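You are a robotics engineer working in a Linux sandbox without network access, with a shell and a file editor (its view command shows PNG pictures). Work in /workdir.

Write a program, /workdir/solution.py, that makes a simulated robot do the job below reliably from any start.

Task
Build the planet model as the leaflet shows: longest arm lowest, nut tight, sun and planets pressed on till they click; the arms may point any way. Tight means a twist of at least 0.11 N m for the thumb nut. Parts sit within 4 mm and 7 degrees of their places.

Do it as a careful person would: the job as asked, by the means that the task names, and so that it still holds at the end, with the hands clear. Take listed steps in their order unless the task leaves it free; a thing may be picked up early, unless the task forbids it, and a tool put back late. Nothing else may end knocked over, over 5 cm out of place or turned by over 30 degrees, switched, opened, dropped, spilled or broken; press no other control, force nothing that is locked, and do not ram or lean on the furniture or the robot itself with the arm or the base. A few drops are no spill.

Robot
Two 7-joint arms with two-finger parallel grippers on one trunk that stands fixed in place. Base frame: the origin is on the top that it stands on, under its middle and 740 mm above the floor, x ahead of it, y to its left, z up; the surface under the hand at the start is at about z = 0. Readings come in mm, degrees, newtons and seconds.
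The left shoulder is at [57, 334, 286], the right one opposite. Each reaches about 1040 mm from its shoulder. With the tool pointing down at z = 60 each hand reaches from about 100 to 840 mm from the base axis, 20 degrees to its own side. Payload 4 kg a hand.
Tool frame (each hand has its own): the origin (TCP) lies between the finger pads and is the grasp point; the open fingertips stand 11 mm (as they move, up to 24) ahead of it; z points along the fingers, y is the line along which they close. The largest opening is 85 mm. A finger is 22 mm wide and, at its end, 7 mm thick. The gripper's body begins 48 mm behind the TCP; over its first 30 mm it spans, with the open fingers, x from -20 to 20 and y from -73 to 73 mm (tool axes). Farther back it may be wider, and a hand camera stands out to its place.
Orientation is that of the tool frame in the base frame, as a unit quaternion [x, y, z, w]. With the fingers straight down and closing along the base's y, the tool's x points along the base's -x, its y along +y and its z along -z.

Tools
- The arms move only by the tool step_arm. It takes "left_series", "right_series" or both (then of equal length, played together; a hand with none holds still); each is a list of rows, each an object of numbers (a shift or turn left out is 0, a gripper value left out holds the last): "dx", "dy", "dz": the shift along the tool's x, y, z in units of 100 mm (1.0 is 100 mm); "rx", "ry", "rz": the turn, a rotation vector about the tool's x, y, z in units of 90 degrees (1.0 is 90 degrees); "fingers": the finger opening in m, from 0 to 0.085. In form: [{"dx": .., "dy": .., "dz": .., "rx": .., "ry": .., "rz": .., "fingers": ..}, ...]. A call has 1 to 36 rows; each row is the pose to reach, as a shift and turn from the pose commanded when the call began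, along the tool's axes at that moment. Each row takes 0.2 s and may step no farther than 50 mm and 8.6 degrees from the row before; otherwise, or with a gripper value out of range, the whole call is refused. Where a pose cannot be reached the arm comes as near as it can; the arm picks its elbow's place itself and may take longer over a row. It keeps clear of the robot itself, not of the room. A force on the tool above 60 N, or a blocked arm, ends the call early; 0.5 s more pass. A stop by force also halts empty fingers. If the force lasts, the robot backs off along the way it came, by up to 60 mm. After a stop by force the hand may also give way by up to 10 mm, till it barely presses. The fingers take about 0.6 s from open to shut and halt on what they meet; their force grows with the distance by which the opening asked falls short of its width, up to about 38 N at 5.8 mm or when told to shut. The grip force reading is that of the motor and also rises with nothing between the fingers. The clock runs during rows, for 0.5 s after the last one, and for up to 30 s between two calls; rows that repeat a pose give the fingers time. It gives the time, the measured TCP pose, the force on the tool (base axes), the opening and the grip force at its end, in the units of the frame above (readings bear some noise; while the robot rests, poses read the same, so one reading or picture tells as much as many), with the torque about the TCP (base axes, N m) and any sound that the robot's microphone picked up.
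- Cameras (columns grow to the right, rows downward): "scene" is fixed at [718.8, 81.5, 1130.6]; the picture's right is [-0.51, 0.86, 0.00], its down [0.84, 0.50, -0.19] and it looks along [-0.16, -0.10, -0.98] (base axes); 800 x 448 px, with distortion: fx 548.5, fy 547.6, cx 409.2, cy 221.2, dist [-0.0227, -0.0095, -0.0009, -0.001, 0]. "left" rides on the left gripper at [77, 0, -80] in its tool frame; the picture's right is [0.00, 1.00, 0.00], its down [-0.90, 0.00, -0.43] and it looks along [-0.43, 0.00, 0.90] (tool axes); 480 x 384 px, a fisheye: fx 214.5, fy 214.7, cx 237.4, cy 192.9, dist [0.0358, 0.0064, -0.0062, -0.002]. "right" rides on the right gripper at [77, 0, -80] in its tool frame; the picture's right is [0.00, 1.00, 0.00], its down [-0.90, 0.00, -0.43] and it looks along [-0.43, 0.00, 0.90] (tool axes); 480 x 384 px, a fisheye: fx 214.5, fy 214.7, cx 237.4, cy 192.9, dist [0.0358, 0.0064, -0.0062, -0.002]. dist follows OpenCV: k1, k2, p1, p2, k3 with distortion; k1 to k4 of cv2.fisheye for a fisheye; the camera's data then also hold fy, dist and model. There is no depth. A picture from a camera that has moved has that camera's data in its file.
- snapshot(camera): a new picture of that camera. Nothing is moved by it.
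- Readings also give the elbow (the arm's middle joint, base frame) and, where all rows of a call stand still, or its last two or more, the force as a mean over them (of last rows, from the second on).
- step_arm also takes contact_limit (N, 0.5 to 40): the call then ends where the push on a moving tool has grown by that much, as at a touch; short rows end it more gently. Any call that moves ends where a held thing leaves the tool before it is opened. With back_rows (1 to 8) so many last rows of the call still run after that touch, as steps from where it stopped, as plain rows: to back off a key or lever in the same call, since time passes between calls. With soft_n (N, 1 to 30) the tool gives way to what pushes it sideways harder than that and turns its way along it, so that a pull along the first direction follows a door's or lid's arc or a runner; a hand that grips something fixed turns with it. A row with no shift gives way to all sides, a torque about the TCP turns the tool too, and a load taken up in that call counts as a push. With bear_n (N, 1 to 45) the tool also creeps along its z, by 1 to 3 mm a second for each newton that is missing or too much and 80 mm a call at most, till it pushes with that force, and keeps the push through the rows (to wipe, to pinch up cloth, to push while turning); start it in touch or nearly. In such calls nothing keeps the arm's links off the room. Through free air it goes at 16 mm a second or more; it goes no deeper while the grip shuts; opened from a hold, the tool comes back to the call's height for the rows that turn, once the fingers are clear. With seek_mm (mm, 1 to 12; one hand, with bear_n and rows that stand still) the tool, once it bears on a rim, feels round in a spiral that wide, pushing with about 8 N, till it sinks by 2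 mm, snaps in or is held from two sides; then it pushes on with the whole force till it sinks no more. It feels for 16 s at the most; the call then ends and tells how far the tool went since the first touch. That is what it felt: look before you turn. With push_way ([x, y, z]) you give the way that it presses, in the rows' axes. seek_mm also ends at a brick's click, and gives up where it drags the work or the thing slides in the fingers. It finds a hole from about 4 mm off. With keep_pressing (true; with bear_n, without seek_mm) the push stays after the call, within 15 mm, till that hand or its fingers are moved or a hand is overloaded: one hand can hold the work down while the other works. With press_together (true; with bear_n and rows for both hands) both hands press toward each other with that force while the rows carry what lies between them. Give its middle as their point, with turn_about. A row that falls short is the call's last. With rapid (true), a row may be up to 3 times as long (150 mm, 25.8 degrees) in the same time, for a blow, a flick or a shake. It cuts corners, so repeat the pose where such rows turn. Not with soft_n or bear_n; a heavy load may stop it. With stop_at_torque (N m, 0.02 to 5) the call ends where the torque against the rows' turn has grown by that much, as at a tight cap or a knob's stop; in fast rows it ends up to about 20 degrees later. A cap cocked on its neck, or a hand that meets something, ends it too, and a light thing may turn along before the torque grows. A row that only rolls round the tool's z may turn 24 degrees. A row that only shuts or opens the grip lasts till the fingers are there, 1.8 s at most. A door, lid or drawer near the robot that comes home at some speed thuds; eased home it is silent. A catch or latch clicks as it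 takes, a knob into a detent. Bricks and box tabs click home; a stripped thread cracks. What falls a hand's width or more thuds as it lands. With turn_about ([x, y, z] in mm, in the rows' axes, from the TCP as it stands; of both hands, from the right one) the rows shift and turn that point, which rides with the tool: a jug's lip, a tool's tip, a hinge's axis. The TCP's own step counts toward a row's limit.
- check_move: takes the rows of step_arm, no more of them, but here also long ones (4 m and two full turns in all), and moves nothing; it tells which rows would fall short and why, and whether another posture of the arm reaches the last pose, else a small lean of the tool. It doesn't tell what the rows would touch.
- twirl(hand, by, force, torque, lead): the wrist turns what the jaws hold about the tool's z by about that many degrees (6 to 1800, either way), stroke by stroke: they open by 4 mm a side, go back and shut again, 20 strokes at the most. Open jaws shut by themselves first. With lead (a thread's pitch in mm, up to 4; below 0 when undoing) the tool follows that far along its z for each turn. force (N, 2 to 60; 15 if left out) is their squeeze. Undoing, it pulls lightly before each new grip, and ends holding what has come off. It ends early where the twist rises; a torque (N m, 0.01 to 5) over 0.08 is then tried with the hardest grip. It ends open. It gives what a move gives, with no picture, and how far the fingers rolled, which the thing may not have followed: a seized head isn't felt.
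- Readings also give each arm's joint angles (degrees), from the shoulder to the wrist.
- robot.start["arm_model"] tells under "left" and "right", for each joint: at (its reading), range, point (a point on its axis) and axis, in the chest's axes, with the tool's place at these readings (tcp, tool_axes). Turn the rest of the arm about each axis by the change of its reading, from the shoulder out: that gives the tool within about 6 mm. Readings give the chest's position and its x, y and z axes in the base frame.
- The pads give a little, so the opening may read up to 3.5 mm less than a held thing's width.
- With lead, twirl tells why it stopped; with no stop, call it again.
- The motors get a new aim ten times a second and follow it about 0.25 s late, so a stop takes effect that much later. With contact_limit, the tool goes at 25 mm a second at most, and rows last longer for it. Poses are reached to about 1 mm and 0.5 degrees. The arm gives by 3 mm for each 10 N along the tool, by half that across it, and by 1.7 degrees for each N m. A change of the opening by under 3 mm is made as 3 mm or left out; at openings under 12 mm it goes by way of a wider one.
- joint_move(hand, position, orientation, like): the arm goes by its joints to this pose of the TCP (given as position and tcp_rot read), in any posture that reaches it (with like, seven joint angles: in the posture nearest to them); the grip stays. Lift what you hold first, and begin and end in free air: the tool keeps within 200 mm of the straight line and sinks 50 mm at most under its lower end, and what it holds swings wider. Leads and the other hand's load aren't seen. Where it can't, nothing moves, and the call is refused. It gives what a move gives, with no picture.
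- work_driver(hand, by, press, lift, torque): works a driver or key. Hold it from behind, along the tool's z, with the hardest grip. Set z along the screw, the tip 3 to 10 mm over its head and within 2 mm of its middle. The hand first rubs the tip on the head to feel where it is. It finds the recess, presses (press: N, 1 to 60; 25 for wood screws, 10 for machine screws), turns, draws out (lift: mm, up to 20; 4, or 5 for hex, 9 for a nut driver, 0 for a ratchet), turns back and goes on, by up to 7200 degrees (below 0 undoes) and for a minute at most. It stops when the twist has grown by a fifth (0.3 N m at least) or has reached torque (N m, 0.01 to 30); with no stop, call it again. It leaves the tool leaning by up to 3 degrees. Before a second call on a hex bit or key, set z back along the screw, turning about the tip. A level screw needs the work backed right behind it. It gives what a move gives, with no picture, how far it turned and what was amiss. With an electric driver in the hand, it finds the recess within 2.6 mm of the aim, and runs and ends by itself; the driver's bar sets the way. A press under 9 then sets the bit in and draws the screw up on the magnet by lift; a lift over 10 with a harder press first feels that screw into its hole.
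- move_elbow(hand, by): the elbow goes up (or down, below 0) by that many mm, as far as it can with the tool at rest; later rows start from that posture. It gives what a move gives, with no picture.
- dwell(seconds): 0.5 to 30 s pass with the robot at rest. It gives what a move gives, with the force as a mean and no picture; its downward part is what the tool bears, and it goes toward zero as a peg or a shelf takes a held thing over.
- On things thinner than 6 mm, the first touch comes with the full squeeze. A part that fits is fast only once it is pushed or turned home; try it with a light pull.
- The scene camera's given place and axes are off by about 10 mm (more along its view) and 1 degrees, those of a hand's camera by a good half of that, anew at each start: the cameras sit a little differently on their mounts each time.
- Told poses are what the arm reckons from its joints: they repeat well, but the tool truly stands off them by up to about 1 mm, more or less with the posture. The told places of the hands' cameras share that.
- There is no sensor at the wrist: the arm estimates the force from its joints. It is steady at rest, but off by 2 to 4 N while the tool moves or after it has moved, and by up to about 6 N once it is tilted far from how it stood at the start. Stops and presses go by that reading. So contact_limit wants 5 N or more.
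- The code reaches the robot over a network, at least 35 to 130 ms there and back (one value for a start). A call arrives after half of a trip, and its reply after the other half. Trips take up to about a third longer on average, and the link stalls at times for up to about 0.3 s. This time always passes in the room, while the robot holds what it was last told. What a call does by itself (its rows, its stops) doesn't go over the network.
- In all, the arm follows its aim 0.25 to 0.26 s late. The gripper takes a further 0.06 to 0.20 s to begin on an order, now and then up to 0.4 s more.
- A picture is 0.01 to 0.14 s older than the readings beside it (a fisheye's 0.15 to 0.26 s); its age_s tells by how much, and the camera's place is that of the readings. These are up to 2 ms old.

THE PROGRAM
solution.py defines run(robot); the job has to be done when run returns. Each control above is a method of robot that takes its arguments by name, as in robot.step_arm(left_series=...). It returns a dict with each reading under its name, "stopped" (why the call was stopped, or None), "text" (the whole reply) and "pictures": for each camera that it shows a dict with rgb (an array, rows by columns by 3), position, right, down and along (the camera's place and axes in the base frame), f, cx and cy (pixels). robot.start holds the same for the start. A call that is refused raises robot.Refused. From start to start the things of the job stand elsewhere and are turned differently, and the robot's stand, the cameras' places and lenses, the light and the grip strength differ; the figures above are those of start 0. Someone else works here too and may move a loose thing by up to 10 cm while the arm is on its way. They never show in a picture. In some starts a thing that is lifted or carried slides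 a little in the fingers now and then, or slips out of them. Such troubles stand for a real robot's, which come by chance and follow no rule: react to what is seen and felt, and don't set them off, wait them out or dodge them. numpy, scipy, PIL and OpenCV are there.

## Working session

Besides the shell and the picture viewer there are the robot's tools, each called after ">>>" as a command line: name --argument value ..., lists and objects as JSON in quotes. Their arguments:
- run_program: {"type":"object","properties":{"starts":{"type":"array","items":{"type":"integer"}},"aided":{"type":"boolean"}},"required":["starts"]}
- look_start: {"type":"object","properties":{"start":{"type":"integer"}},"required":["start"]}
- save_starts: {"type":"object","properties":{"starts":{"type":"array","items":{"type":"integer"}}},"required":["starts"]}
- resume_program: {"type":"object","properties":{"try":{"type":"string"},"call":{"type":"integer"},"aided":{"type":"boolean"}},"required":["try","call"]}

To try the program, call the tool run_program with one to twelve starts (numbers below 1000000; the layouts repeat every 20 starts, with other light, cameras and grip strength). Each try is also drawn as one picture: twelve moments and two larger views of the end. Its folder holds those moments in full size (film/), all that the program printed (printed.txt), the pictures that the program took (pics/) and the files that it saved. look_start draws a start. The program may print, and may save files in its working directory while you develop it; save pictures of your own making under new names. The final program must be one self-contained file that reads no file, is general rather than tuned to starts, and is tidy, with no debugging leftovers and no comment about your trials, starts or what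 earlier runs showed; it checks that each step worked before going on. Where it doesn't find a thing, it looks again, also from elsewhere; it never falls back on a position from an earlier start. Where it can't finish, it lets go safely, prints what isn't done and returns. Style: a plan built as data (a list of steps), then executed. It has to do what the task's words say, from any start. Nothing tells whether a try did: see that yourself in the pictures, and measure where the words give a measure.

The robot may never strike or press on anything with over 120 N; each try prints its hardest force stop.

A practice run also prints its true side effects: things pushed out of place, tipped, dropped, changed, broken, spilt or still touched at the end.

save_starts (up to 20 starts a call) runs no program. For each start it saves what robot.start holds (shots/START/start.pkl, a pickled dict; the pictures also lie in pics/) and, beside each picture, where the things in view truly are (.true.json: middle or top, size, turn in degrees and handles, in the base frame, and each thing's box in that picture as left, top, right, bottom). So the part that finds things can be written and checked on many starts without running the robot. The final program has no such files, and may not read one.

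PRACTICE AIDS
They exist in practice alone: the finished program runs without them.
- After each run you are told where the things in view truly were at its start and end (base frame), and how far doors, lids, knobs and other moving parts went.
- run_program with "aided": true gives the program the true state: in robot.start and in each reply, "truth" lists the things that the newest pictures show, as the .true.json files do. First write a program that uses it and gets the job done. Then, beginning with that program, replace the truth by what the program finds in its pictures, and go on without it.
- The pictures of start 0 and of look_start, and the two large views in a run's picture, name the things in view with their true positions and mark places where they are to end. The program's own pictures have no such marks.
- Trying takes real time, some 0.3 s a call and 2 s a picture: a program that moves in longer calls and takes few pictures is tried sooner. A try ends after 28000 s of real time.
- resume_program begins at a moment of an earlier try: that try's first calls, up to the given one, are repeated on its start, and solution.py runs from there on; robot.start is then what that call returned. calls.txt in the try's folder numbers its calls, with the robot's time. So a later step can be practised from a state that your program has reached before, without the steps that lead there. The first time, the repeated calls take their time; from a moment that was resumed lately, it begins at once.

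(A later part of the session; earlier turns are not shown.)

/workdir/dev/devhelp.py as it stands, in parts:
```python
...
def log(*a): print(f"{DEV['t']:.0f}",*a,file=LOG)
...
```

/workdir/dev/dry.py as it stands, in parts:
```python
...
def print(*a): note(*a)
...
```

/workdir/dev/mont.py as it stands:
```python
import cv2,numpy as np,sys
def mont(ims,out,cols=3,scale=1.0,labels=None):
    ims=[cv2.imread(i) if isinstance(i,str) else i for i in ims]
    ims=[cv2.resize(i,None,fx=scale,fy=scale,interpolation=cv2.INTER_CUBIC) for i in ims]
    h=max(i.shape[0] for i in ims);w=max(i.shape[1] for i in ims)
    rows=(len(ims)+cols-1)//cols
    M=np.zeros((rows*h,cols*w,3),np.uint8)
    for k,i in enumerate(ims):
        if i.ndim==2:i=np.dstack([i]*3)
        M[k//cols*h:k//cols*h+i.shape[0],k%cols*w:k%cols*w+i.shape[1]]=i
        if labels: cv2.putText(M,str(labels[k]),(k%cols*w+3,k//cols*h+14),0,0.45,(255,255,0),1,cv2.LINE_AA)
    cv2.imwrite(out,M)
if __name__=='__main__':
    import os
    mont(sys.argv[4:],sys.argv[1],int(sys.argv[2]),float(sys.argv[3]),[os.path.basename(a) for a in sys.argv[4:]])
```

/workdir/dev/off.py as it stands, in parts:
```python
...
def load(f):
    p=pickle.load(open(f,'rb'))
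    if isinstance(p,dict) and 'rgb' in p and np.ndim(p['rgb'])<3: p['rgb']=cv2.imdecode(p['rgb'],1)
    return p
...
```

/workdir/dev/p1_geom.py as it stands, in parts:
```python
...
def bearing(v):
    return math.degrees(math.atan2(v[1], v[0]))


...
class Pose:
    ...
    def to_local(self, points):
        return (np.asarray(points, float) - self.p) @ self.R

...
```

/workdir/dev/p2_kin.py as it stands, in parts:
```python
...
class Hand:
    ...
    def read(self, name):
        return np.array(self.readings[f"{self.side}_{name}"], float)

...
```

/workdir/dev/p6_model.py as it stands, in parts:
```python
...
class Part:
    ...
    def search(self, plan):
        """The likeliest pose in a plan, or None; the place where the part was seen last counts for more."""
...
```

View /tmp/m.png

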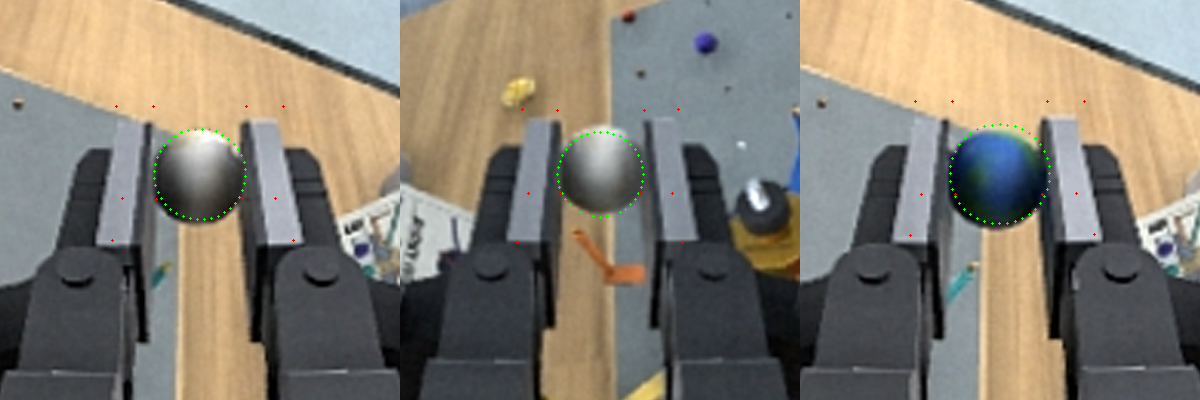

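```bash
cd /workdir/dev; cat pt.py | head -40; python3 pt.py 033 | cut -c1-150 | head -120
```

```text
import re,sys,glob,numpy as np
R={'Neptune':10.3,'Uranus':10.3,'Saturn':12,'Jupiter':15.3,'Mars':7.8,'Earth':9.3,'Venus':8.6,'Mercury':7.3,'sun':17}
rows=[]
for f in sorted(glob.glob(f'/workdir/runs/{sys.argv[1]}*/log.txt')):
    L=open(f).read().split('\n');cur=None
    nums=lambda s:[float(x) for x in re.findall(r'-?\d+\.?\d*',s)]
    for i,l in enumerate(L):
        m=re.search(r'= fit_in_hand +(\w+) +v\d+ -> \S+ +<\[(.*?)\] tilt(\d+)',l)
        if m: grip=nums(m[2]);gt=int(m[3])
        m=re.search(r'= aim_ball +(\w+) .*-> \[(.*?)\]',l)
        if m and '-> [' in l:
            top=nums(m[2]);cur=[m[1],f.split('/')[-2][4:].replace('start','s'),'g%d'%gt];rows.append(cur);home=top[2]+R[m[1]]-.3-6+grip[2]*np.cos(np.radians(180-gt));p0=None;continue
        if cur and ('PRINT' in l or 'press_home' in l or 'confirm' in l): cur=None
        if cur and ("'contact': 6" in l or 'bear_n' in l):
            p=nums(re.search(r'p=\[(.*?)\]',l)[1]);F=nums(re.search(r'F=\[(.*?)\]',l)[1])
            t=re.search(r"\('%s', \[.*?\], (\d+)"%cur[0],L[i+1]) if 'truth' in L[i+1] else None
            p0=p0 or p
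            cur.append('%s%.0fN:%.1f%s%s'%('S' if 'seek' in l else '',F[2],p[2]-home,'/%s'%t[1] if t and int(t[1])>2 else '','!' if 'snap' in l else ''))
for r in sorted(rows,key=lambda r:list(R).index(r[0])): print(*r)
Neptune s102 g180 3N:-4.6 10N:-6.0 11N:-6.9
Neptune s104 g180 2N:-2.1 6N:-4.7 10N:-6.7
Neptune s106 g180 4N:-3.7 7N:-4.9 11N:-6.7 2N:-101.2
Neptune s106 g180 2N:-3.5 8N:-5.2 11N:-6.8 2N:-101.2
Neptune s106 g180 2N:-3.6 8N:-5.7 11N:-7.2
Neptune s107 g180 3N:-3.9 7N:-5.4 11N:-7.2!
Neptune s110 g180 3N:-3.8!
Neptune s112 g180 1N:2.6 7N:0.1 S4N:-4.0!
Neptune s113 g180 3N:-3.3 7N:-5.1 10N:-7.3!
Neptune s115 g180 4N:-2.6 7N:-4.8 10N:-6.8!
Neptune s117 g170 2N:-3.2 7N:-5.6 10N:-7.5!
Neptune s119 g180 3N:-2.7 7N:-5.1 10N:-7.7!
Uranus s102 g180 3N:-3.7 7N:-5.3 12N:-6.9 13N:-8.4!
Uranus s104 g180 2N:-5.1!
Uranus s106 g180 3N:-2.7 8N:-5.0 12N:-7.3!
Uranus s107 g180 4N:-3.4 8N:-4.4 11N:-6.0 14N:-7.3!
Uranus s110 g180 3N:-4.2 7N:-5.5 12N:-7.7!
Uranus s112 g180 3N:-1.3 8N:-2.5 S4N:-2.9!
Uranus s113 g180 5N:-3.4 7N:-4.4 12N:-6.9!
Uranus s115 g180 2N:0.4 7N:-4.5 11N:-6.6!
Uranus s117 g180 3N:-3.0 7N:-5.0!
Uranus s119 g180 2N:-3.0 6N:-5.7!
Saturn s102 g180 1N:0.6/3 6N:-3.9/3 11N:-5.2/4 15N:-6.6/4 20N:-8.5/4!
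Saturn s104 g180 -0N:2.3 7N:-2.0 12N:-3.8 15N:-5.3 20N:-7.2!
Saturn s106 g180 3N:1.5 7N:-2.1 12N:-4.5 16N:-6.2!
Saturn s107 g180 3N:-0.8 8N:-2.0 12N:-3.5 15N:-4.9/3 20N:-6.0/3 21N:-6.5/3
Saturn s110 g180 2N:-1.5 8N:-2.7 12N:-4.1 16N:-5.8 21N:-7.5!
Saturn s112 g170 1N:2.6 6N:-2.0 11N:-3.9 16N:-5.7!
Saturn s113 g180 4N:0.3 6N:-2.6 12N:-4.0 16N:-5.5/3 20N:-7.0/3 21N:-7.9/3
Saturn s115 g148 1N:4.5/6 7N:2.0/6 S2N:-2.2/4 11N:-4.6/4 15N:-6.0/4 19N:-9.6/4 20N:-11.2/4!
Saturn s117 g180 4N:-0.2 8N:-1.5 S9N:-2.5 12N:-3.3 16N:-4.3 20N:-5.9/3 20N:-7.1/3 1N:-99.5/4
Saturn s117 g180 3N:0.1 7N:-1.9 S8N:-3.7/3 12N:-4.2/3 15N:-5.2/3 19N:-7.7/5 20N:-8.8/5
Saturn s119 g180 4N:-0.5 8N:-2.1 12N:-3.6 15N:-4.8 19N:-6.8!
Jupiter s102 g180 1N:-0.6 8N:-2.9 12N:-3.5 16N:-4.5 20N:-6.2!
Jupiter s104 g180 3N:-1.6 8N:-2.4 12N:-3.8 17N:-5.2 20N:-5.8 23N:-6.9!
Jupiter s106 g180 3N:-1.2 8N:-2.2 11N:-3.4 17N:-4.4!
Jupiter s107 g160 3N:-1.8 8N:-2.7 12N:-3.5 16N:-4.8 21N:-5.9 24N:-6.7!
Jupiter s110 g180 2N:-1.7 8N:-2.7 12N:-4.2 17N:-5.5!
Jupiter s112 g180 1N:0.5 8N:-0.7 S7N:-1.3 13N:-2.3 16N:-2.8 21N:-4.2!
Jupiter s113 g180 3N:-0.5 8N:-1.9 12N:-2.7 14N:-4.0 20N:-5.1 22N:-6.9!
Jupiter s115 g180 2N:-1.3 8N:-2.0 12N:-3.8 16N:-5.0!
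Jupiter s117 g180 4N:-0.5 8N:-1.4 12N:-2.5 15N:-3.9 20N:-5.0!
Jupiter s119 g180 3N:-0.4 8N:-2.0 12N:-3.5!
Mars s102 g180 2N:-1.1 9N:-2.1 13N:-3.2!
Mars s104 g180 3N:-2.0 7N:-3.5!
Mars s106 g160 4N:-0.9 9N:-1.9 12N:-3.5!
Mars s107 g180 4N:2.9 8N:1.9 S3N:-3.8!
Mars s110 g180 2N:-0.8 8N:-2.8!
Mars s112 g180 2N:1.7/5 7N:-0.5/4!
Mars s113 g180 3N:0.1 8N:-1.5 12N:-3.4!
Mars s115 g170 4N:-0.8 10N:-2.0 13N:-3.3!
Mars s117 g180 2N:0.6 8N:-2.9!
Mars s119 g180 4N:5.2/6 5N:0.2/6 S4N:-2.4/5!
Earth s102 g180 2N:-0.3 8N:-2.5!
Earth s104 g180 4N:0.3 8N:-0.9 13N:-1.8!
Earth s106 g180 0N:3.7 8N:-0.8 12N:-2.2!
Earth s107 g180 4N:0.6 8N:-0.8 11N:-2.2!
Earth s110 g180 2N:-0.7 8N:-1.7 13N:-3.1!
Earth s112 g180 2N:2.7 8N:1.2 S8N:1.2 4N:-99.3/20
Earth s112 g180 2N:0.0 8N:-0.7 12N:-2.1!
Earth s113 g180 3N:-0.4 8N:-2.5!
Earth s115 g180 0N:0.2!
Earth s117 g180 1N:0.0 9N:-1.9!
Earth s119 g180 2N:-0.4 8N:-1.3 12N:-2.3!
Venus s102 g180 3N:0.4 8N:-0.6 12N:-1.9!
Venus s104 g180 2N:-0.3!
Venus s106 g180 0N:4.4 8N:-1.1 12N:-2.1!
Venus s107 g180 0N:3.8 9N:0.5 12N:-0.7!
Venus s110 g180 3N:0.2!
Venus s112 g180 3N:3.2 8N:2.2 S7N:2.0 -0N:-97.1
Venus s112 g180 3N:2.1 9N:1.0 12N:-0.4!
Venus s113 g180 3N:0.4 9N:-0.4 12N:-1.4!
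Venus s115 g180 2N:1.5 9N:0.9 12N:-0.4!
Venus s117 g180 3N:0.6 9N:-0.1 13N:-1.3!
Venus s119 g180 4N:0.1!
Mercury s102 g180 1N:-0.2 8N:-1.9!
Mercury s104 g180 1N:-1.0 8N:-1.7 13N:-2.9!
Mercury s106 g180 1N:4.1 6N:-0.4 13N:-1.8!
Mercury s107 g170 3N:1.4 8N:-0.3 13N:-0.4 16N:-0.5 21N:-0.7 25N:-1.0
Mercury s110 g180 2N:0.5 7N:-1.3!
Mercury s112 g180 3N:3.1 9N:2.3 S9N:2.0 1N:-99.1
Mercury s112 g180 1N:0.1 9N:-0.5 12N:-1.7!
Mercury s113 g180 2N:3.8 3N:0.2 13N:-0.7 17N:-1.9!
Mercury s115 g180 2N:-1.0!
Mercury s117 g180 2N:4.0 8N:3.8 S2N:-1.3!
Mercury s119 g180 3N:0.7 9N:0.2 12N:-1.2!
sun s102 g180 1N:0.3 9N:0.1 12N:0.1 17N:-0.1 20N:-1.1!
sun s104 g180 0N:0.0 9N:-0.3 12N:-0.3 16N:-0.5 19N:-1.1!
sun s106 g170 2N:1.5 9N:1.2 13N:0.7 17N:0.5 20N:0.4 24N:-0.4!
sun s107 g180 1N:11.0 2N:3.6 11N:1.0 17N:0.9 20N:0.8 23N:0.7 29N:-0.3!
sun s110 g180 1N:0.6 10N:0.4 13N:0.4 16N:0.3 21N:0.3 24N:0.1 29N:-0.8!
sun s112 g180 -0N:13.8 8N:3.6 11N:3.5 16N:3.4 21N:3.4 24N:3.3 27N:3.3 32N:2.3!
sun s113 g180 4N:1.4 8N:1.1 13N:0.4 15N:0.3 20N:-0.4!
sun s115 g180 1N:1.5 10N:1.2 13N:1.2 16N:1.1 20N:1.0 23N:0.1!
sun s117 g180 2N:1.2 10N:0.9 13N:0.8 17N:0.1 20N:-0.7!
sun s119 g180 0N:11.9 2N:4.2 11N:0.0 17N:-0.3 18N:-0.5 23N:-1.5!
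```

```bash
cd /workdir/dev; cat > /tmp/a.py <<'E'
import re,glob
for f in sorted(glob.glob('/workdir/runs/03[23]*/log.txt')):
    L=open(f).read().split('\n')
    for i,l in enumerate(L):
        if 'slipped out' in l:
            name=l.split('PRINT')[1].split('slipped')[0].strip()
            p=[re.search(r'p=\[.*?\]',x)[0] for x in L[max(0,i-8):i] if 'p=[' in x][-1]
            nxt=[x for x in L[i:] if f'= locate {name} ' in x and (name.endswith('arm') or f'{name} arm' not in x)]
            print(f.split('/')[-2],l.split()[0],name,p,'->',nxt and (nxt[0].split()[0],re.search(r'<.*?tilt\d+',nxt[0])[0]))
E
python3 /tmp/a.py; grep -h -c "move_ {" ../runs/033_start104/log.txt; cat > /tmp/a.py <<'E'
exec(open('/workdir/dev/off.py').read())
ST=pickle.load(open('/workdir/dev/states.pkl','rb'))
for n in range(20):
    r=ST[n]['room'];B=Pose(*r['bench']);print(n,ST[n]['post'].round(),'bench',B.p.round(),round(bearing(B.R[:,0])),r['table'].round().tolist(),B.to_local(ST[n]['post']).round())
E
python3 /tmp/a.py
```

```text
032_start14 616 Mercury arm p=[ 479.4 -163.8  173.7] -> []
032_start14 2417 Saturn p=[329.1  47.4 156.7] -> []
032_start14 2480 Saturn p=[449.6  50.1 370.5] -> []
032_start14 3715 sun p=[ 408.3 -216.2   56.8] -> []
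032_start14 3789 sun p=[ 413.2 -208.9   65.3] -> []
032_start18 551 Mercury arm p=[ 654.6 -143.    74.5] -> []
032_start8 203 Neptune arm p=[444.3 172.8  82.9] -> []
032_start8 404 Mars arm p=[ 561.5 -256.4  143.5] -> []
032_start8 495 Earth arm p=[379.  162.2  79.5] -> []
032_start8 650 Mercury arm p=[614.3 -57.9  77.2] -> []
032_start8 1408 Earth p=[ 515.6 -251.8   45.9] -> []
032_start9 544 Venus arm p=[512.2  56.4 211.8] -> []
032_start9 5702 sun p=[571.2  85.6 150.8] -> []
033_start112 363 Jupiter arm p=[ 620.8 -222.3   97.4] -> []
033_start118 535 Mercury arm p=[568.2 -66.6 194.9] -> []
113
0 [480. -20.   0.] bench [495. -19.   0.] 0 [[-600.0, -632.0], [222.0, 625.0]] [-15.  -1.   0.]
1 [447.  -2.   0.] bench [477. -10.   0.] -45 [[-600.0, -632.0], [223.0, 628.0]] [-27. -16.   0.]
2 [479. -21.   0.] bench [494. -21.   0.] 0 [[-600.0, -630.0], [222.0, 625.0]] [-15.   0.   0.]
3 [470. -28.   0.] bench [494. -20.   0.] 0 [[-600.0, -632.0], [228.0, 628.0]] [-24.  -9.   0.]
4 [480.  80.   0.] bench [495.  77.   0.] 0 [[-600.0, -628.0], [225.0, 628.0]] [-15.   3.   0.]
5 [467.  70.   0.] bench [477.  60.   0.] -45 [[-600.0, -630.0], [230.0, 628.0]] [-15.   0.   0.]
6 [425.  12.   0.] bench [474.  -3.   0.] -45 [[-600.0, -635.0], [230.0, 623.0]] [-45. -24.   0.]
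7 [466.  -0.   0.] bench [477. -11.   0.] -45 [[-600.0, -630.0], [223.0, 628.0]] [-16.   0.   0.]
8 [480. -21.   0.] bench [495. -19.   0.] 0 [[-600.0, -630.0], [225.0, 625.0]] [-15.  -1.   0.]
9 [466.   0.   0.] bench [477. -10.   0.] -45 [[-600.0, -632.0], [223.0, 625.0]] [-15.   0.   0.]
10 [480.  80.   0.] bench [495.  80.   0.] 0 [[-600.0, -630.0], [225.0, 625.0]] [-15.  -0.   0.]
11 [479. -21.   0.] bench [494. -21.   0.] 0 [[-600.0, -630.0], [225.0, 628.0]] [-15.  -0.   0.]
12 [480.  79.   0.] bench [495.  79.   0.] 0 [[-600.0, -630.0], [222.0, 628.0]] [-15.   0.   0.]
13 [479. -20.   0.] bench [494. -20.   0.] 0 [[-600.0, -630.0], [222.0, 625.0]] [-15.   0.   0.]
14 [467.  -1.   0.] bench [478. -11.   0.] -45 [[-600.0, -630.0], [223.0, 625.0]] [-15.   0.   0.]
15 [481.  80.   0.] bench [496.  81.   0.] 0 [[-600.0, -632.0], [225.0, 628.0]] [-15.  -1.   0.]
16 [466.   0.   0.] bench [477. -10.   0.] -45 [[-600.0, -630.0], [223.0, 625.0]] [-15.  -0.   0.]
17 [480. -19.   0.] bench [495. -18.   0.] 0 [[-600.0, -630.0], [225.0, 625.0]] [-15.  -1.   0.]
18 [480. -20.   0.] bench [495. -21.   0.] 0 [[-600.0, -630.0], [225.0, 628.0]] [-15.   1.   0.]
19 [431. -70.   0.] bench [446. -70.   0.] 0 [[-600.0, -632.0], [225.0, 632.0]] [-15.  -0.   0.]
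```

```bash
cd /workdir/dev; grep -h "= confirm" ../runs/033_*/log.txt | grep -o "confirm [A-Za-z]* \(arm\)\?.*tilt[0-9]*" | sed 's/ left\| right//; s/->.*tilt/tilt/' | sort | uniq -c | grep -v "tilt0"; grep -h "twirl" ../runs/033_start1{04,12,13}/log.txt | sed 's/p=.*gap=//' | cut -c1-260; ls ../runs/033_start104/ | grep -v "^v\|^state"
```

```text
818       #565 l twirl {'by': 720, 'force': 20, 'torque': 0.3, 'lead': 1.0} 40.0 ['fingers rolled: 720.0', 'strokes: 5'] [ -1  46 -55  91  40  65 147] dr167 wall235
876       #566 l twirl {'by': 720, 'force': 20, 'torque': 0.3, 'lead': 1.0} 39.2 ['fingers rolled: 720.0', 'strokes: 5'] [  0  46 -54  90  40  65 148] dr163 wall236
951       #567 l twirl {'by': 720, 'force': 20, 'torque': 0.3, 'lead': 1.0} 39.2 ['fingers rolled: 694.0', 'strokes: 7', 'stopped: the twist at the wrist rose to the torque asked for'] [  6  41 -41  91  29  60 104] dr118 wall256
962       #568 l twirl {'by': 720, 'force': 20, 'torque': 0.3, 'lead': 1.0} 39.2 ['fingers rolled: 2.0', 'strokes: 2', 'stopped: the twist at the wrist rose to the torque asked for'] [  6  41 -41  91  30  60 106] dr119 wall256
1307       #1006 l twirl {'by': 720, 'force': 20, 'torque': 0.3, 'lead': 1.0} 41.1 ['fingers rolled: 720.0', 'strokes: 5'] [  0  46 -55  91  41  65 147] dr166 wall236
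1365       #1007 l twirl {'by': 720, 'force': 20, 'torque': 0.3, 'lead': 1.0} 41.1 ['fingers rolled: 720.0', 'strokes: 5'] [  1  45 -53  91  40  64 147] dr160 wall236
1423       #1008 l twirl {'by': 720, 'force': 20, 'torque': 0.3, 'lead': 1.0} 40.7 ['fingers rolled: 720.0', 'strokes: 5'] [  0  45 -53  92  40  63 147] dr159 wall238
1444       #1009 l twirl {'by': 720, 'force': 20, 'torque': 0.3, 'lead': 1.0} 38.7 ['fingers rolled: 11.0', 'strokes: 2', 'stopped: the twist at the wrist rose to the torque asked for'] [ 24  34 -11  92   8  53  11] dr30 wall284
907       #625 r twirl {'by': 720, 'force': 20, 'torque': 0.3, 'lead': 1.0} 39.0 ['fingers rolled: 720.0', 'strokes: 5'] [  59   41   39   86  -27   62 -158] dr108 wall251
966       #626 r twirl {'by': 720, 'force': 20, 'torque': 0.3, 'lead': 1.0} 39.0 ['fingers rolled: 720.0', 'strokes: 5'] [  58   41   37   86  -27   62 -158] dr105 wall251
1024       #627 r twirl {'by': 720, 'force': 20, 'torque': 0.3, 'lead': 1.0} 39.0 ['fingers rolled: 720.0', 'strokes: 5'] [  58   41   37   86  -27   62 -158] dr104 wall250
1045       #628 r twirl {'by': 720, 'force': 20, 'torque': 0.3, 'lead': 1.0} 39.0 ['fingers rolled: 1.0', 'strokes: 2', 'stopped: the twist at the wrist rose to the torque asked for'] [ 31  38  -8  85   6  57 -10] dr22 wall267
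calls.txt
film
film.png
log.txt
pics
printed.txt
solution.py
```

```bash
cd /workdir/dev; ls; wc -l p*_*.py; cat p1_geom.py p2_kin.py
```

```text
ba.py
build.sh
cals.pkl
crop.py
devhelp.py
dial.py
dry.py
dry.sh
e0.py
e1.py
e2.py
e3.py
e4.py
e5.py
e6.py
e7.py
ed1.py
ed10.py
ed11.py
ed2.py
ed3.py
ed4.py
ed5.py
ed6.py
ed7.py
ed8.py
ed9.py
gridv.py
lg.sh
lib0.py
mkstates.py
mont.py
off.py
old
p1_geom.py
p2_kin.py
p3_parts.py
p4_view.py
p5_room.py
p6_model.py
p7_shop.py
p8_skills.py
p9_build.py
pr.sh
pt.py
resume.json
show.py
states.pkl
sub.py
t.py
t1.py
t2.py
t3.py
t4.py
t5.py
t6.py
t7.py
t8.py
t_kin.py
tdet.py
tinsp.py
vis.py
   118 p1_geom.py
   193 p2_kin.py
    74 p3_parts.py
   174 p4_view.py
   150 p5_room.py
   362 p6_model.py
   199 p7_shop.py
   288 p8_skills.py
   472 p9_build.py
  2030 total
import collections
import contextlib
import copy
import itertools
import math

import cv2
import numpy as np
from scipy import ndimage
from scipy.optimize import least_squares
from scipy.spatial.transform import Rotation

UP = np.array([0.0, 0.0, 1.0])
POINTING_DOWN = np.diag([1.0, -1.0, -1.0])


class Trouble(Exception):
    """A step did not work out; the message says what was seen or felt."""


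# ---------------------------------------------------------------- geometry (mm, degrees)

def norm(v):
    return float(np.linalg.norm(v))


def unit(v):
    v = np.asarray(v, float)
    return v / (np.linalg.norm(v, axis=-1, keepdims=True) + 1e-12)


def turn(rotvec):
    """Rotation matrix of a rotation vector."""
    x, y, z = rotvec
    size = math.sqrt(x * x + y * y + z * z)
    if size < 1e-9:
        return np.eye(3)
    k = np.array([[0, -z, y], [z, 0, -x], [-y, x, 0]]) / size
    return np.eye(3) + math.sin(math.radians(size)) * k + (1 - math.cos(math.radians(size))) * k @ k


def rotvec_of(R):
    return Rotation.from_matrix(R).as_rotvec(degrees=True)


def turned(a, b):
    """The angle between two orientations."""
    return math.degrees(math.acos(min(1.0, max(-1.0, (np.vdot(a, b) - 1) / 2))))


def angle_between(a, b):
    return math.degrees(math.atan2(norm(np.cross(a, b)), float(np.dot(a, b))))


def turn_onto(a, b):
    """The smallest rotation that takes direction a to direction b."""
    axis = np.cross(a, b)
    if norm(axis) < 1e-9:
        axis = across(a)[0]
    return turn(unit(axis) * angle_between(a, b))


def across(axis):
    """Two unit vectors at right angles to an axis and to each other."""
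    axis = unit(axis)
    u = unit(np.cross([0.0, 1.0, 0.0] if abs(axis[1]) < 0.9 else [1.0, 0.0, 0.0], axis))
    return u, np.cross(axis, u)


def wrap(angle):
    return (angle + 180.0) % 360.0 - 180.0


def heading(angle):
    return np.array([math.cos(math.radians(angle)), math.sin(math.radians(angle)), 0.0])


def bearing(v):
    return math.degrees(math.atan2(v[1], v[0]))


def at_height(p, z):
    return np.array([p[0], p[1], z], float)


def tool_axes(yaw, pitch=0.0, roll=0.0):
    """A tool pointing down with its camera towards yaw; pitch swings the fingers to the camera's side."""
    return turn(UP * yaw) @ POINTING_DOWN @ turn([roll, 0, 0]) @ turn([0, pitch, 0])


def yaw_of(R):
    """Where the tool's camera would face if the tool were set pointing down."""
    return bearing((turn_onto(R[:, 2], -UP) @ R)[:, 0])


class Pose:
    def __init__(self, p, R=None):
        self.p = np.array(p, float)
        self.R = np.eye(3) if R is None else np.array(R, float)

    def __matmul__(self, other):
        return Pose(self.p + self.R @ other.p, self.R @ other.R)

    def inverse(self):
        return Pose(-self.R.T @ self.p, self.R.T)

    def to_world(self, points):
        return np.asarray(points, float) @ self.R.T + self.p

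    def to_local(self, points):
        return (np.asarray(points, float) - self.p) @ self.R

    def shifted(self, by):
        return Pose(self.p + by, self.R)


def backed(pose, by):
    return pose.shifted(-by * pose.R[:, 2])


# ---------------------------------------------------------------- the robot's arms

UPPER_ARM, FOREARM = 421.0, 314.5
ELBOW_SWING = 2.6  # mm that the elbow may swing out for each degree that the tool turns


class Linkage:
    """One arm's joints, for telling beforehand what it reaches with its elbow up."""

    def __init__(self, start, side):
        model = start["arm_model"][side]
        chest = Pose(start["chest position"], np.array(start["chest axes"]).T)
        self.zero = np.array(model["at"], float)
        self.limits = np.array(model["range"], float)
        self.limits[4:6] = (-120, 120), (6, self.limits[5, 1])  # the wrist is never to flip over
        self.points = chest.to_world(model["point"])
        self.axes = unit(np.array(model["axis"]) @ chest.R.T)
        u, _, vt = np.linalg.svd(chest.R @ np.array(model["tool_axes"]).T)
        self.tool = Pose(chest.to_world(model["tcp"]), u @ vt)
        self.column = at_height(self.points[0], 0.0)
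        self.hand_length = (self.tool.p - self.points[5]) @ self.tool.R[:, 2]

    def forward(self, q):
        """The tool's pose, and each joint's point and axis."""
        R, t = np.eye(3), np.zeros(3)
        points, axes = np.empty((7, 3)), np.empty((7, 3))
        for i in range(7):
            points[i], axes[i] = R @ self.points[i] + t, R @ self.axes[i]
            R = R @ turn(self.axes[i] * (q[i] - self.zero[i]))
            t = points[i] - R @ self.points[i]
        return Pose(t, R) @ self.tool, points, axes

    def middle_line(self, q):
        """Points along the arm from above the shoulder on; the last five are past the wrist, the camera among them."""
        tool, joints, _ = self.forward(q)
        return np.concatenate([np.linspace(joints[1], joints[3], 5)[2:], np.linspace(joints[3], joints[5], 6),
                               np.linspace(joints[5], tool.p, 5)[1:], [tool.to_world([50, 0, -130])]])

    def slack(self, q):
        """How many degrees are left to the nearest joint limit; a nearly straight elbow counts as one."""
        return min((q - self.limits[:, 0]).min(), (self.limits[:, 1] - q).min(), (q[3] - 12.0) / 2)

    def solve(self, pose):
        """The joint angles of the elbow-up posture for a pose, or None where the arm is too short or too long."""
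        wrist = backed(pose, self.hand_length).p
        aim = wrist - at_height(self.column, self.points[1][2])
        for _ in range(3):
            span = norm(aim)
            if not 180.0 < span < UPPER_ARM + FOREARM:
                return None
            raised, inner = (math.degrees(math.acos((UPPER_ARM ** 2 + b ** 2 - c ** 2) / (2 * UPPER_ARM * b)))
                             for b, c in ((span, FOREARM), (FOREARM, span)))
            q = np.array([self.axes[0][2] * bearing(aim), angle_between(UP, aim) - raised, 0, 180 - inner, 0, 0, 0])
            straight, _, axes = self.forward(q)
            aim += wrist - backed(straight, self.hand_length).p
        hinge = np.cross(straight.R[:, 2], pose.R[:, 2])
        q[4] = math.degrees(math.atan2(axes[4] @ np.cross(axes[5], hinge), axes[5] @ hinge))
        q[5] = angle_between(straight.R[:, 2], pose.R[:, 2])
        q[6] = rotvec_of(turn(-axes[5] * q[5]) @ turn(-axes[4] * q[4]) @ pose.R @ straight.R.T) @ axes[6]
        return q


class Hand:
    """Moves one hand along straight lines and keeps its newest readings."""

    def __init__(self, robot, side, readings):
        self.robot, self.side, self.readings = robot, side, readings
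        self.links, self.aim, self.sounds = Linkage(robot.start, side), self.pose, ""
        self.tool_from_camera, self.mount_error, self.mat_tone = None, np.zeros(6), np.array([4.55, -0.07, 0.02])

    def read(self, name):
        return np.array(self.readings[f"{self.side}_{name}"], float)

    @property
    def pose(self):
        return Pose(self.read("position"), Rotation.from_quat(self.read("tcp_rot")).as_matrix())

    @property
    def gap(self):
        return float(self.read("finger_gap"))

    def call(self, control, **arguments):
        try:
            reply = getattr(self.robot, control)(**arguments)
        except self.robot.Refused as refusal:
            raise Trouble(f"{control} was refused: {refusal}") from refusal
        self.readings.update({name: value for name, value in reply.items() if name in self.readings})
        self.sounds += f" {reply.get('heard', '')}"
        if "hand" in arguments:
            self.aim = self.pose
        return reply

    def play(self, poses, gap=None, **options):
        """Rows count from the pose last commanded; the aim, our reckoning of it, is drawn towards the readings."""
        rows = []
        for pose in poses:
            numbers = np.r_[self.aim.to_local(pose.p) / 100, rotvec_of(self.aim.R.T @ pose.R) / 90].round(6)
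            rows.append(dict(zip(("dx", "dy", "dz", "rx", "ry", "rz"), map(float, numbers))))
            if gap is not None:
                rows[-1]["fingers"] = float(np.clip(gap, 0, 85)) / 1000
        reply = self.call("step_arm", **{f"{self.side}_series": rows}, **options)
        last, now = poses[-1], self.pose
        if reply["stopped"] or "bear_n" in options or norm(now.p - last.p) > 1.5:
            self.aim = now
        else:
            self.aim = Pose(last.p + 0.35 * (now.p - last.p), turn(0.35 * rotvec_of(now.R @ last.R.T)) @ last.R)
        return reply

    def between(self, a, b, stride):
        """Poses from a to b: in a straight line if that is short and needs hardly a turn, else as the joints turn evenly."""
        shift, spin = b.p - a.p, rotvec_of(b.R @ a.R.T)
        ends = [None] if norm(shift[:2]) < 165 and norm(spin) < 10 else [self.links.solve(a), self.links.solve(b)]

        def poses(count):
            if any(q is None for q in ends):
                return [Pose(a.p + t * shift, turn(t * spin) @ a.R) for t in np.linspace(0, 1, count + 1)]
            return [self.links.forward(q)[0] for q in np.linspace(*ends, count + 1)]

        longest = max(max(norm(y.p - x.p) / stride, turned(x.R, y.R) / 7.6) for x, y in itertools.pairwise(poses(8)))
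        return poses(max(1, math.ceil(8 * longest)))[1:-1] + [b]

    def path(self, goals):
        poses = []
        for goal in goals:
            poses += self.between(poses[-1] if poses else self.pose, goal, 45.0)
        return poses

    def elbow_drift(self):
        """How far the elbow has swung away from its highest place."""
        q = self.links.solve(self.pose)
        return 0.0 if q is None else norm(self.read("elbow") - self.links.forward(q)[1][3])

    def move(self, *goals, gap=None, leeway=None):
        """Go through the goals in free air. Turns swing the elbow out; it is raised before that exceeds the leeway."""
        poses = self.path(goals)
        while poses:
            count = math.ceil(len(poses) / math.ceil(len(poses) / 36))
            if leeway is not None:
                swing = ELBOW_SWING * np.cumsum([turned(a.R, b.R) for a, b in zip([self.pose] + poses, poses[:count])])
                if self.elbow_drift() > max(leeway - swing[-1], 35):
                    self.call("move_elbow", hand=self.side, by=200)
                count = max(min(count, 3), np.searchsorted(swing, leeway - self.elbow_drift(), "right"))
            reply, end = self.play(poses[:count], gap), poses[count - 1]
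            if not reply["stopped"] and norm(self.pose.p - end.p) > 3:
                reply = self.play(self.path([end, end]), gap)
            if reply["stopped"] or norm(self.pose.p - end.p) > 6:
                raise Trouble(f"the {self.side} hand did not get there: {reply['stopped'] or 'out of reach'}")
            poses = poses[count:]

    def settle(self, goal, within=0.5):
        """Go to a pose exactly. The joints stick in small steps, so a miss is mended by coming in anew."""
        self.move(goal)
        for _ in range(3):
            if norm((self.pose.p - goal.p) * (1, 1, 0.5)) > within:
                self.move(backed(goal, 4), goal)

    def swing_to(self, goal):
        """Go by the joints into the elbow-up posture of a pose."""
        q = self.links.solve(goal)
        if q is None:
            raise Trouble(f"the {self.side} hand does not reach {goal.p.round()}")
        self.call("joint_move", hand=self.side, position=goal.p.tolist(),
                  orientation=Rotation.from_matrix(goal.R).as_quat().tolist(), like=q.tolist())

    def straighten(self):
        """Go back into the elbow-up posture if the wrist has flipped over."""
        q = self.links.solve(self.pose)
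        if q is not None and self.links.slack(q) > 0 and self.read("joint angles")[5] < 0:
            self.swing_to(self.pose)

    def look(self):
        self.call("dwell", seconds=0.5)
        return View(self, self.call("snapshot", camera=self.side)["pictures"][self.side])

    def fingers(self, gap, rows=1):
        return self.play([self.aim] * rows, gap)

    def feel(self, goal, limit, stride=4.0):
        """Go slowly towards a pose until something pushes back."""
        return self.play(self.between(self.aim, goal, max(stride, norm(goal.p - self.aim.p) / 34)), contact_limit=limit)

    def bear_down(self, force, **options):
        return self.play([self.aim] * 4, bear_n=force, push_way=(-UP @ self.aim.R).tolist(), **options)

    def ease_off(self):
        """Rise till the tool no longer bears down on anything."""
        for _ in range(8):
            force = self.read("ft_force")[2]
            if force > 3.5:
                self.play([self.aim.shifted(UP * 0.35 * (force - 1))] * 2)
                self.aim = self.pose
```

```bash
cd /workdir/dev; cat p3_parts.py p4_view.py
```

```text
# ---------------------------------------------------------------- the gripper's shape, in tool axes

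def tip_reach(gap):
    """How far the fingertips stand ahead of the TCP at this opening."""
    return math.sqrt(57.4 ** 2 - (gap / 2 - 5.5) ** 2) - 33.4


def gripper_boxes(gap):
    """Rows of (x0, y0, z0, x1, y1, z1); the first four are the pads."""
    tip, inner = tip_reach(gap), gap / 2
    finger = [(-11, inner, tip - 5, 11, inner + 7, tip), (-11, inner, tip - 37, 11, inner + 13, tip - 5),
              (-19, inner, -35, 19, inner + 33, tip - 37), (-20, 14, -90, 20, 65 + 0.14 * gap, -35)]
    both = [box for x0, y0, z0, x1, y1, z1 in finger for box in ((x0, y0, z0, x1, y1, z1), (x0, -y1, z0, x1, -y0, z1))]
    body = [(-20, -20, -90, 20, 20, -48), (-38, -42, -180, 38, 42, -88), (-55, -25, -121, -29, 25, -84),
            (37, -10, -123, 62, 10, -102), (59, -22, -115, 97, 22, -83), (37, -55, -178, 85, 55, -130),
            (-46, -46, -355, 46, 46, -180)]
    return np.array(both + body, float)


def box_points(boxes):
    """The corners and the middles of the edges and faces of each box."""
    share = np.array(list(itertools.product((0, 0.5, 1), repeat=3)))
    return boxes[:, None, :3] + share * (boxes[:, None, 3:] - boxes[:, None, :3])


def box_distance(points, low, high):
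    outside = np.maximum(low - points, points - high)
    return np.linalg.norm(np.maximum(outside, 0), axis=-1) + np.minimum(outside.max(-1), 0)


# ---------------------------------------------------------------- outlines: (points, directions along the edge)

def circle(middle, axis, radius, count=48):
    u, v = across(axis)
    angles = np.linspace(0, 2 * np.pi, count, endpoint=False)[:, None]
    return middle + radius * (np.cos(angles) * u + np.sin(angles) * v), np.cos(angles) * v - np.sin(angles) * u


def arc(middle, axis, radius, towards, span, count):
    v = unit(np.cross(axis, towards))
    u = np.cross(v, unit(axis))
    angles = np.radians(np.linspace(-span, span, count))[:, None]
    return middle + radius * (np.cos(angles) * u + np.sin(angles) * v), np.cos(angles) * v - np.sin(angles) * u


def line(a, b, count):
    a, b = np.asarray(a, float), np.asarray(b, float)
    return a + ((np.arange(count) + 0.5) / count)[:, None] * (b - a), np.tile(unit(b - a), (count, 1))


def joined(*outlines):
    return tuple(np.concatenate(column) for column in zip(*outlines))


def sphere_outline(middle, radius, eye, count=40):
    distance = norm(eye - middle)
    shrink = radius / distance
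    return circle(middle + (eye - middle) * shrink ** 2, eye - middle, radius * math.sqrt(1 - shrink ** 2), count)


def rod_outline(a, b, radius, eye, count):
    side = radius * unit(np.cross(np.subtract(b, a), eye - np.asarray(a, float)))
    return joined(line(a + side, b + side, count), line(a - side, b - side, count))


def drum_outline(radius, half_height, hole, eye):
    """A short cylinder about z with a hole: the face that is seen and the near edge of the other, or its side."""
    face, off = UP * math.copysign(half_height, eye[2]), math.hypot(eye[0], eye[1])
    near = [arc(end, UP, radius, eye, 0.85 * math.degrees(math.acos(radius / off)), 16) for end in (-face, face) if off > 1.5 * radius]
    sides = [rod_outline(face, -face, radius, eye, 8)] if abs(eye[2]) < off else []
    if abs(eye[2]) < 0.35 * off:
        return joined(*near, *sides)
    return joined(circle(face, UP, radius), circle(face, UP, hole, 20), *near[:1], *sides)

# ---------------------------------------------------------------- pictures

def tone_of(rgb):
    """Log brightness, redness and blueness; shade changes only the first."""
    logs = np.log(rgb + 6.0)
    return np.stack([logs.mean(-1), logs[..., 0] - logs[..., 1], logs[..., 2] - logs[..., 1]], -1)


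def sample(image, pixels):
    flat = np.clip(pixels, -9, 9999).reshape(-1, pixels.shape[-2], 2).astype(np.float32)
    values = cv2.remap(image, flat, None, cv2.INTER_LINEAR, borderValue=(np.nan,) * 3)
    return values.reshape(pixels.shape[:-1] + image.shape[2:])


class View:
    """A picture of a hand's camera, with the gripper and the lens's dark corners blanked out."""

    thin_lines = False

    def __init__(self, hand, picture):
        u, _, vt = np.linalg.svd(np.column_stack([picture["right"], picture["down"], picture["along"]]))
        self.hand, self.gap, self.told = hand, hand.gap, Pose(picture["position"], u @ vt)
        hand.tool_from_camera = hand.tool_from_camera or self.told.inverse() @ hand.pose
        self.tool = self.told @ hand.tool_from_camera
        self.focal, self.middle = np.array([picture["f"], picture["fy"]]), np.array([picture["cx"], picture["cy"]])
        self.bend = np.r_[picture["dist"][::-1], 1.0]
        self.whole = np.asarray(picture["rgb"], np.float32)
        hidden = np.ones(self.whole.shape[:2], np.uint8)
        cv2.circle(hidden, tuple(self.middle.round().astype(int).tolist()), int(1.08 * self.focal[0]), 0, -1)
        for box in box_points(gripper_boxes(hand.gap)[:9]):
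            cv2.fillConvexPoly(hidden, cv2.convexHull(self.project(self.tool.to_world(box)).round().astype(np.int32)), 1)
        self.rgb = np.where(hidden[..., None] > 0, np.float32("nan"), self.whole)

    def camera(self, mount_error=None):
        error = self.hand.mount_error if mount_error is None else mount_error
        return self.told @ Pose(error[:3], turn(error[3:]))

    @property
    def eye(self):
        return self.camera().p

    def project(self, points, mount_error=None):
        q = self.camera(mount_error).to_local(points)
        off = np.hypot(q[..., 0], q[..., 1]) + 1e-9
        angle = np.minimum(np.arctan2(off, q[..., 2]), 1.5)
        return q[..., :2] * (angle * np.polyval(self.bend, angle ** 2) / off)[..., None] * self.focal + self.middle

    def rays(self, pixels):
        m = (np.asarray(pixels, float) - self.middle) / self.focal
        bent = angle = np.hypot(m[..., 0], m[..., 1]) + 1e-9
        for _ in range(6):
            angle = bent / np.polyval(self.bend, angle ** 2)
        return np.concatenate([m * (np.sin(angle) / bent)[..., None], np.cos(angle)[..., None]], -1) @ self.camera().R.T

    def tones(self, points):
        """The tone seen at each point against that of the board's mat; NaN where it is hidden."""
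        return tone_of(sample(self.rgb, self.project(points))) - self.hand.mat_tone

    def variant(self, **changes):
        twin = copy.copy(self)
        vars(twin).update(changes)
        return twin

    def without(self, balls):
        """The view with what these balls (x, y, z, radius) cover blanked out."""
        hidden = np.zeros(self.rgb.shape[:2], np.uint8)
        local = self.camera().to_local(balls[:, :3])
        balls, local = balls[local[:, 2] > 10], local[local[:, 2] > 10]
        radii = 1.1 * self.focal[0] * balls[:, 3] / np.linalg.norm(local, axis=1) + 1
        for pixel, radius in zip(self.project(balls[:, :3]).round().astype(int).tolist(), radii.round().astype(int).tolist()):
            cv2.circle(hidden, pixel, radius, 1, -1)
        return self.variant(rgb=np.where(hidden[..., None] > 0, np.float32("nan"), self.rgb))

    def trace(self, points, directions, reach):
        """For each point of an outline the clearest edge (or thin light line) within reach pixels across it."""
        pixels = self.project(points)
        along = unit(self.project(points + 0.1 * directions) - pixels)
        normals = np.stack([-along[:, 1], along[:, 0]], -1)
        steps = np.arange(-reach - 2, reach + 2.01, 0.25)
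        strips = pixels[:, None] + steps[:, None] * normals[:, None]
        colours = sum(sample(self.rgb, strips + shift * along[:, None]) for shift in (-0.8, 0, 0.8)) / 3
        slope = ndimage.gaussian_filter1d(colours, 2.4, axis=1, order=2 if self.thin_lines else 1, truncate=3)
        strength = -16 * slope[..., :2].sum(-1) if self.thin_lines else 4 * np.linalg.norm(slope, axis=-1)
        strength = np.nan_to_num(strength)[:, 7:-7]
        before, peak, after = strength[:, :-2], strength[:, 1:-1], strength[:, 2:]
        merit = peak * ((peak > before) & (peak >= after) & (before * after > 0)) / (1 + (steps[8:-8] / reach) ** 2)
        rows, best = np.arange(len(points)), merit.argmax(1)
        a, b, c = before[rows, best], peak[rows, best], after[rows, best]
        offset = steps[8:-8][best] + 0.25 * np.clip((a - c) / (2 * (a - 2 * b + c) - 1e-6), -1, 1)
        weight = np.clip((merit[rows, best] - 2.5) / 10, 0, 1)
        return pixels + offset[:, None] * normals, normals, np.where(np.isnan(colours[:, len(steps) // 2, 0]), np.nan, weight)


def fit_outline(views, outline, guess, spread, reaches=(5, 3, 2)):
    """Adjust the numbers that outline(numbers, view) depends on till it lies on the edges in all views.

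    Returns them and the share of the visible outline that met an edge."""
    numbers = guess = np.array(guess, float)

    def misses(trial):
        return np.concatenate([((view.project(outline(trial, view)[0]) - pixels) * normals).sum(1)
                               for view, (pixels, normals, _) in zip(views, traces)])

    for reach in reaches:
        traces = [view.trace(*outline(numbers, view), reach) for view in views]
        weight = np.concatenate([trace[2] for trace in traces])
        visible, weight = ~np.isnan(weight), np.nan_to_num(weight)
        for softness in (0.5 * reach, 0.3 * reach, 0.2 * reach):
            miss = misses(numbers)
            J = np.column_stack([(misses(numbers + 0.02 * step) - miss) / 0.02 for step in np.eye(len(guess))])
            trust = weight / (1 + (miss / softness) ** 2)
            prior = 1 / np.square(spread) * np.ones(len(guess))
            numbers = numbers - np.linalg.solve(J.T @ (J * trust[:, None]) + np.diag(prior),
                                                J.T @ (trust * miss) + prior * (numbers - guess))
    met = np.sqrt(weight) / (1 + (misses(numbers) / 0.9) ** 4)
    return numbers, met.sum() / max(visible.sum(), 0.4 * len(visible))


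def fit_pose(views, outline, pose, spread, reaches=(5, 3, 2), axes=np.eye(3)):
    """Shift and turn a pose along these axes till its outline fits; outline(eye) is in the pose's own frame.

    A seventh spread tells by how many per cent the outline may seem too large or too small."""
    shapes = {view: outline(pose.to_local(view.eye)) for view in views}

    def moved(numbers):
        return Pose(pose.p + axes @ numbers[:3], turn(axes @ numbers[3:6]) @ pose.R)

    def placed(numbers, view):
        trial = moved(numbers)
        return trial.to_world(shapes[view][0] * (1 + numbers[6:].sum() / 100)), shapes[view][1] @ trial.R.T

    numbers, quality = fit_outline(views, placed, np.zeros(len(spread)), spread, reaches)
    return moved(numbers), quality


def best_views(views, point, count):
    """The views that show a point most steeply and from nearest."""
    around = circle(point, UP, 10, 8)[0]
    merit = [unit(view.eye - point)[2] ** 4 / norm(view.eye - point) * np.isfinite(view.tones(around)).mean() ** 2 for view in views]
    return [views[i] for i in np.argsort(merit)[::-1][:count] if merit[i] >= 0.15 * max(merit)]


def plan_grid(frame, low, high, step, z):
    """Points of a level grid in a frame; the first index runs along its x."""
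    x, y = np.meshgrid(np.arange(low[0], high[0], step), np.arange(low[1], high[1], step), indexing="ij")
    return frame.to_world(np.stack([x, y, np.full_like(x, z, float)], -1))


def plan_picture(views, grid, reach=450.0):
    """The tones on a level grid, mostly from the views that look down on it steeply and from near by."""
    tones, weights = np.zeros(grid.shape, np.float32), np.zeros(grid.shape[:2], np.float32)
    for view in views:
        near = np.abs(grid[..., :2] - view.eye[:2]).max(-1) < reach
        window = np.ix_(near.any(1), near.any(0))
        if near.any():
            seen, sight = view.tones(grid[window]), view.eye - grid[window]
            weight = (unit(sight)[..., 2] ** 10 / np.square(sight).sum(-1)) * np.isfinite(seen[..., 0])
            tones[window] += np.nan_to_num(seen) * weight[..., None]
            weights[window] += weight
    return tones / np.where(weights > 0, weights, np.nan)[..., None]


def likeness(tones, tone, spread):
    """1 where the tones are this one, falling to 0; 0 where nothing was seen."""
    return np.nan_to_num(np.exp(-0.5 * np.square((tones - tone) / spread).sum(-1) ** 2 / 4)).astype(np.float32)


def ring_mean(image, inner, outer):
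    """The mean over a ring (radii in pixels) about each pixel."""
    span = np.arange(-math.ceil(outer), math.ceil(outer) + 1)
    radius = np.hypot(span[:, None], span)
    kernel = (np.clip(outer + 0.5 - radius, 0, 1) - (np.clip(inner + 0.5 - radius, 0, 1) if inner else 0)).astype(np.float32)
    return cv2.filter2D(image, -1, kernel / kernel.sum(), borderType=cv2.BORDER_CONSTANT)
```

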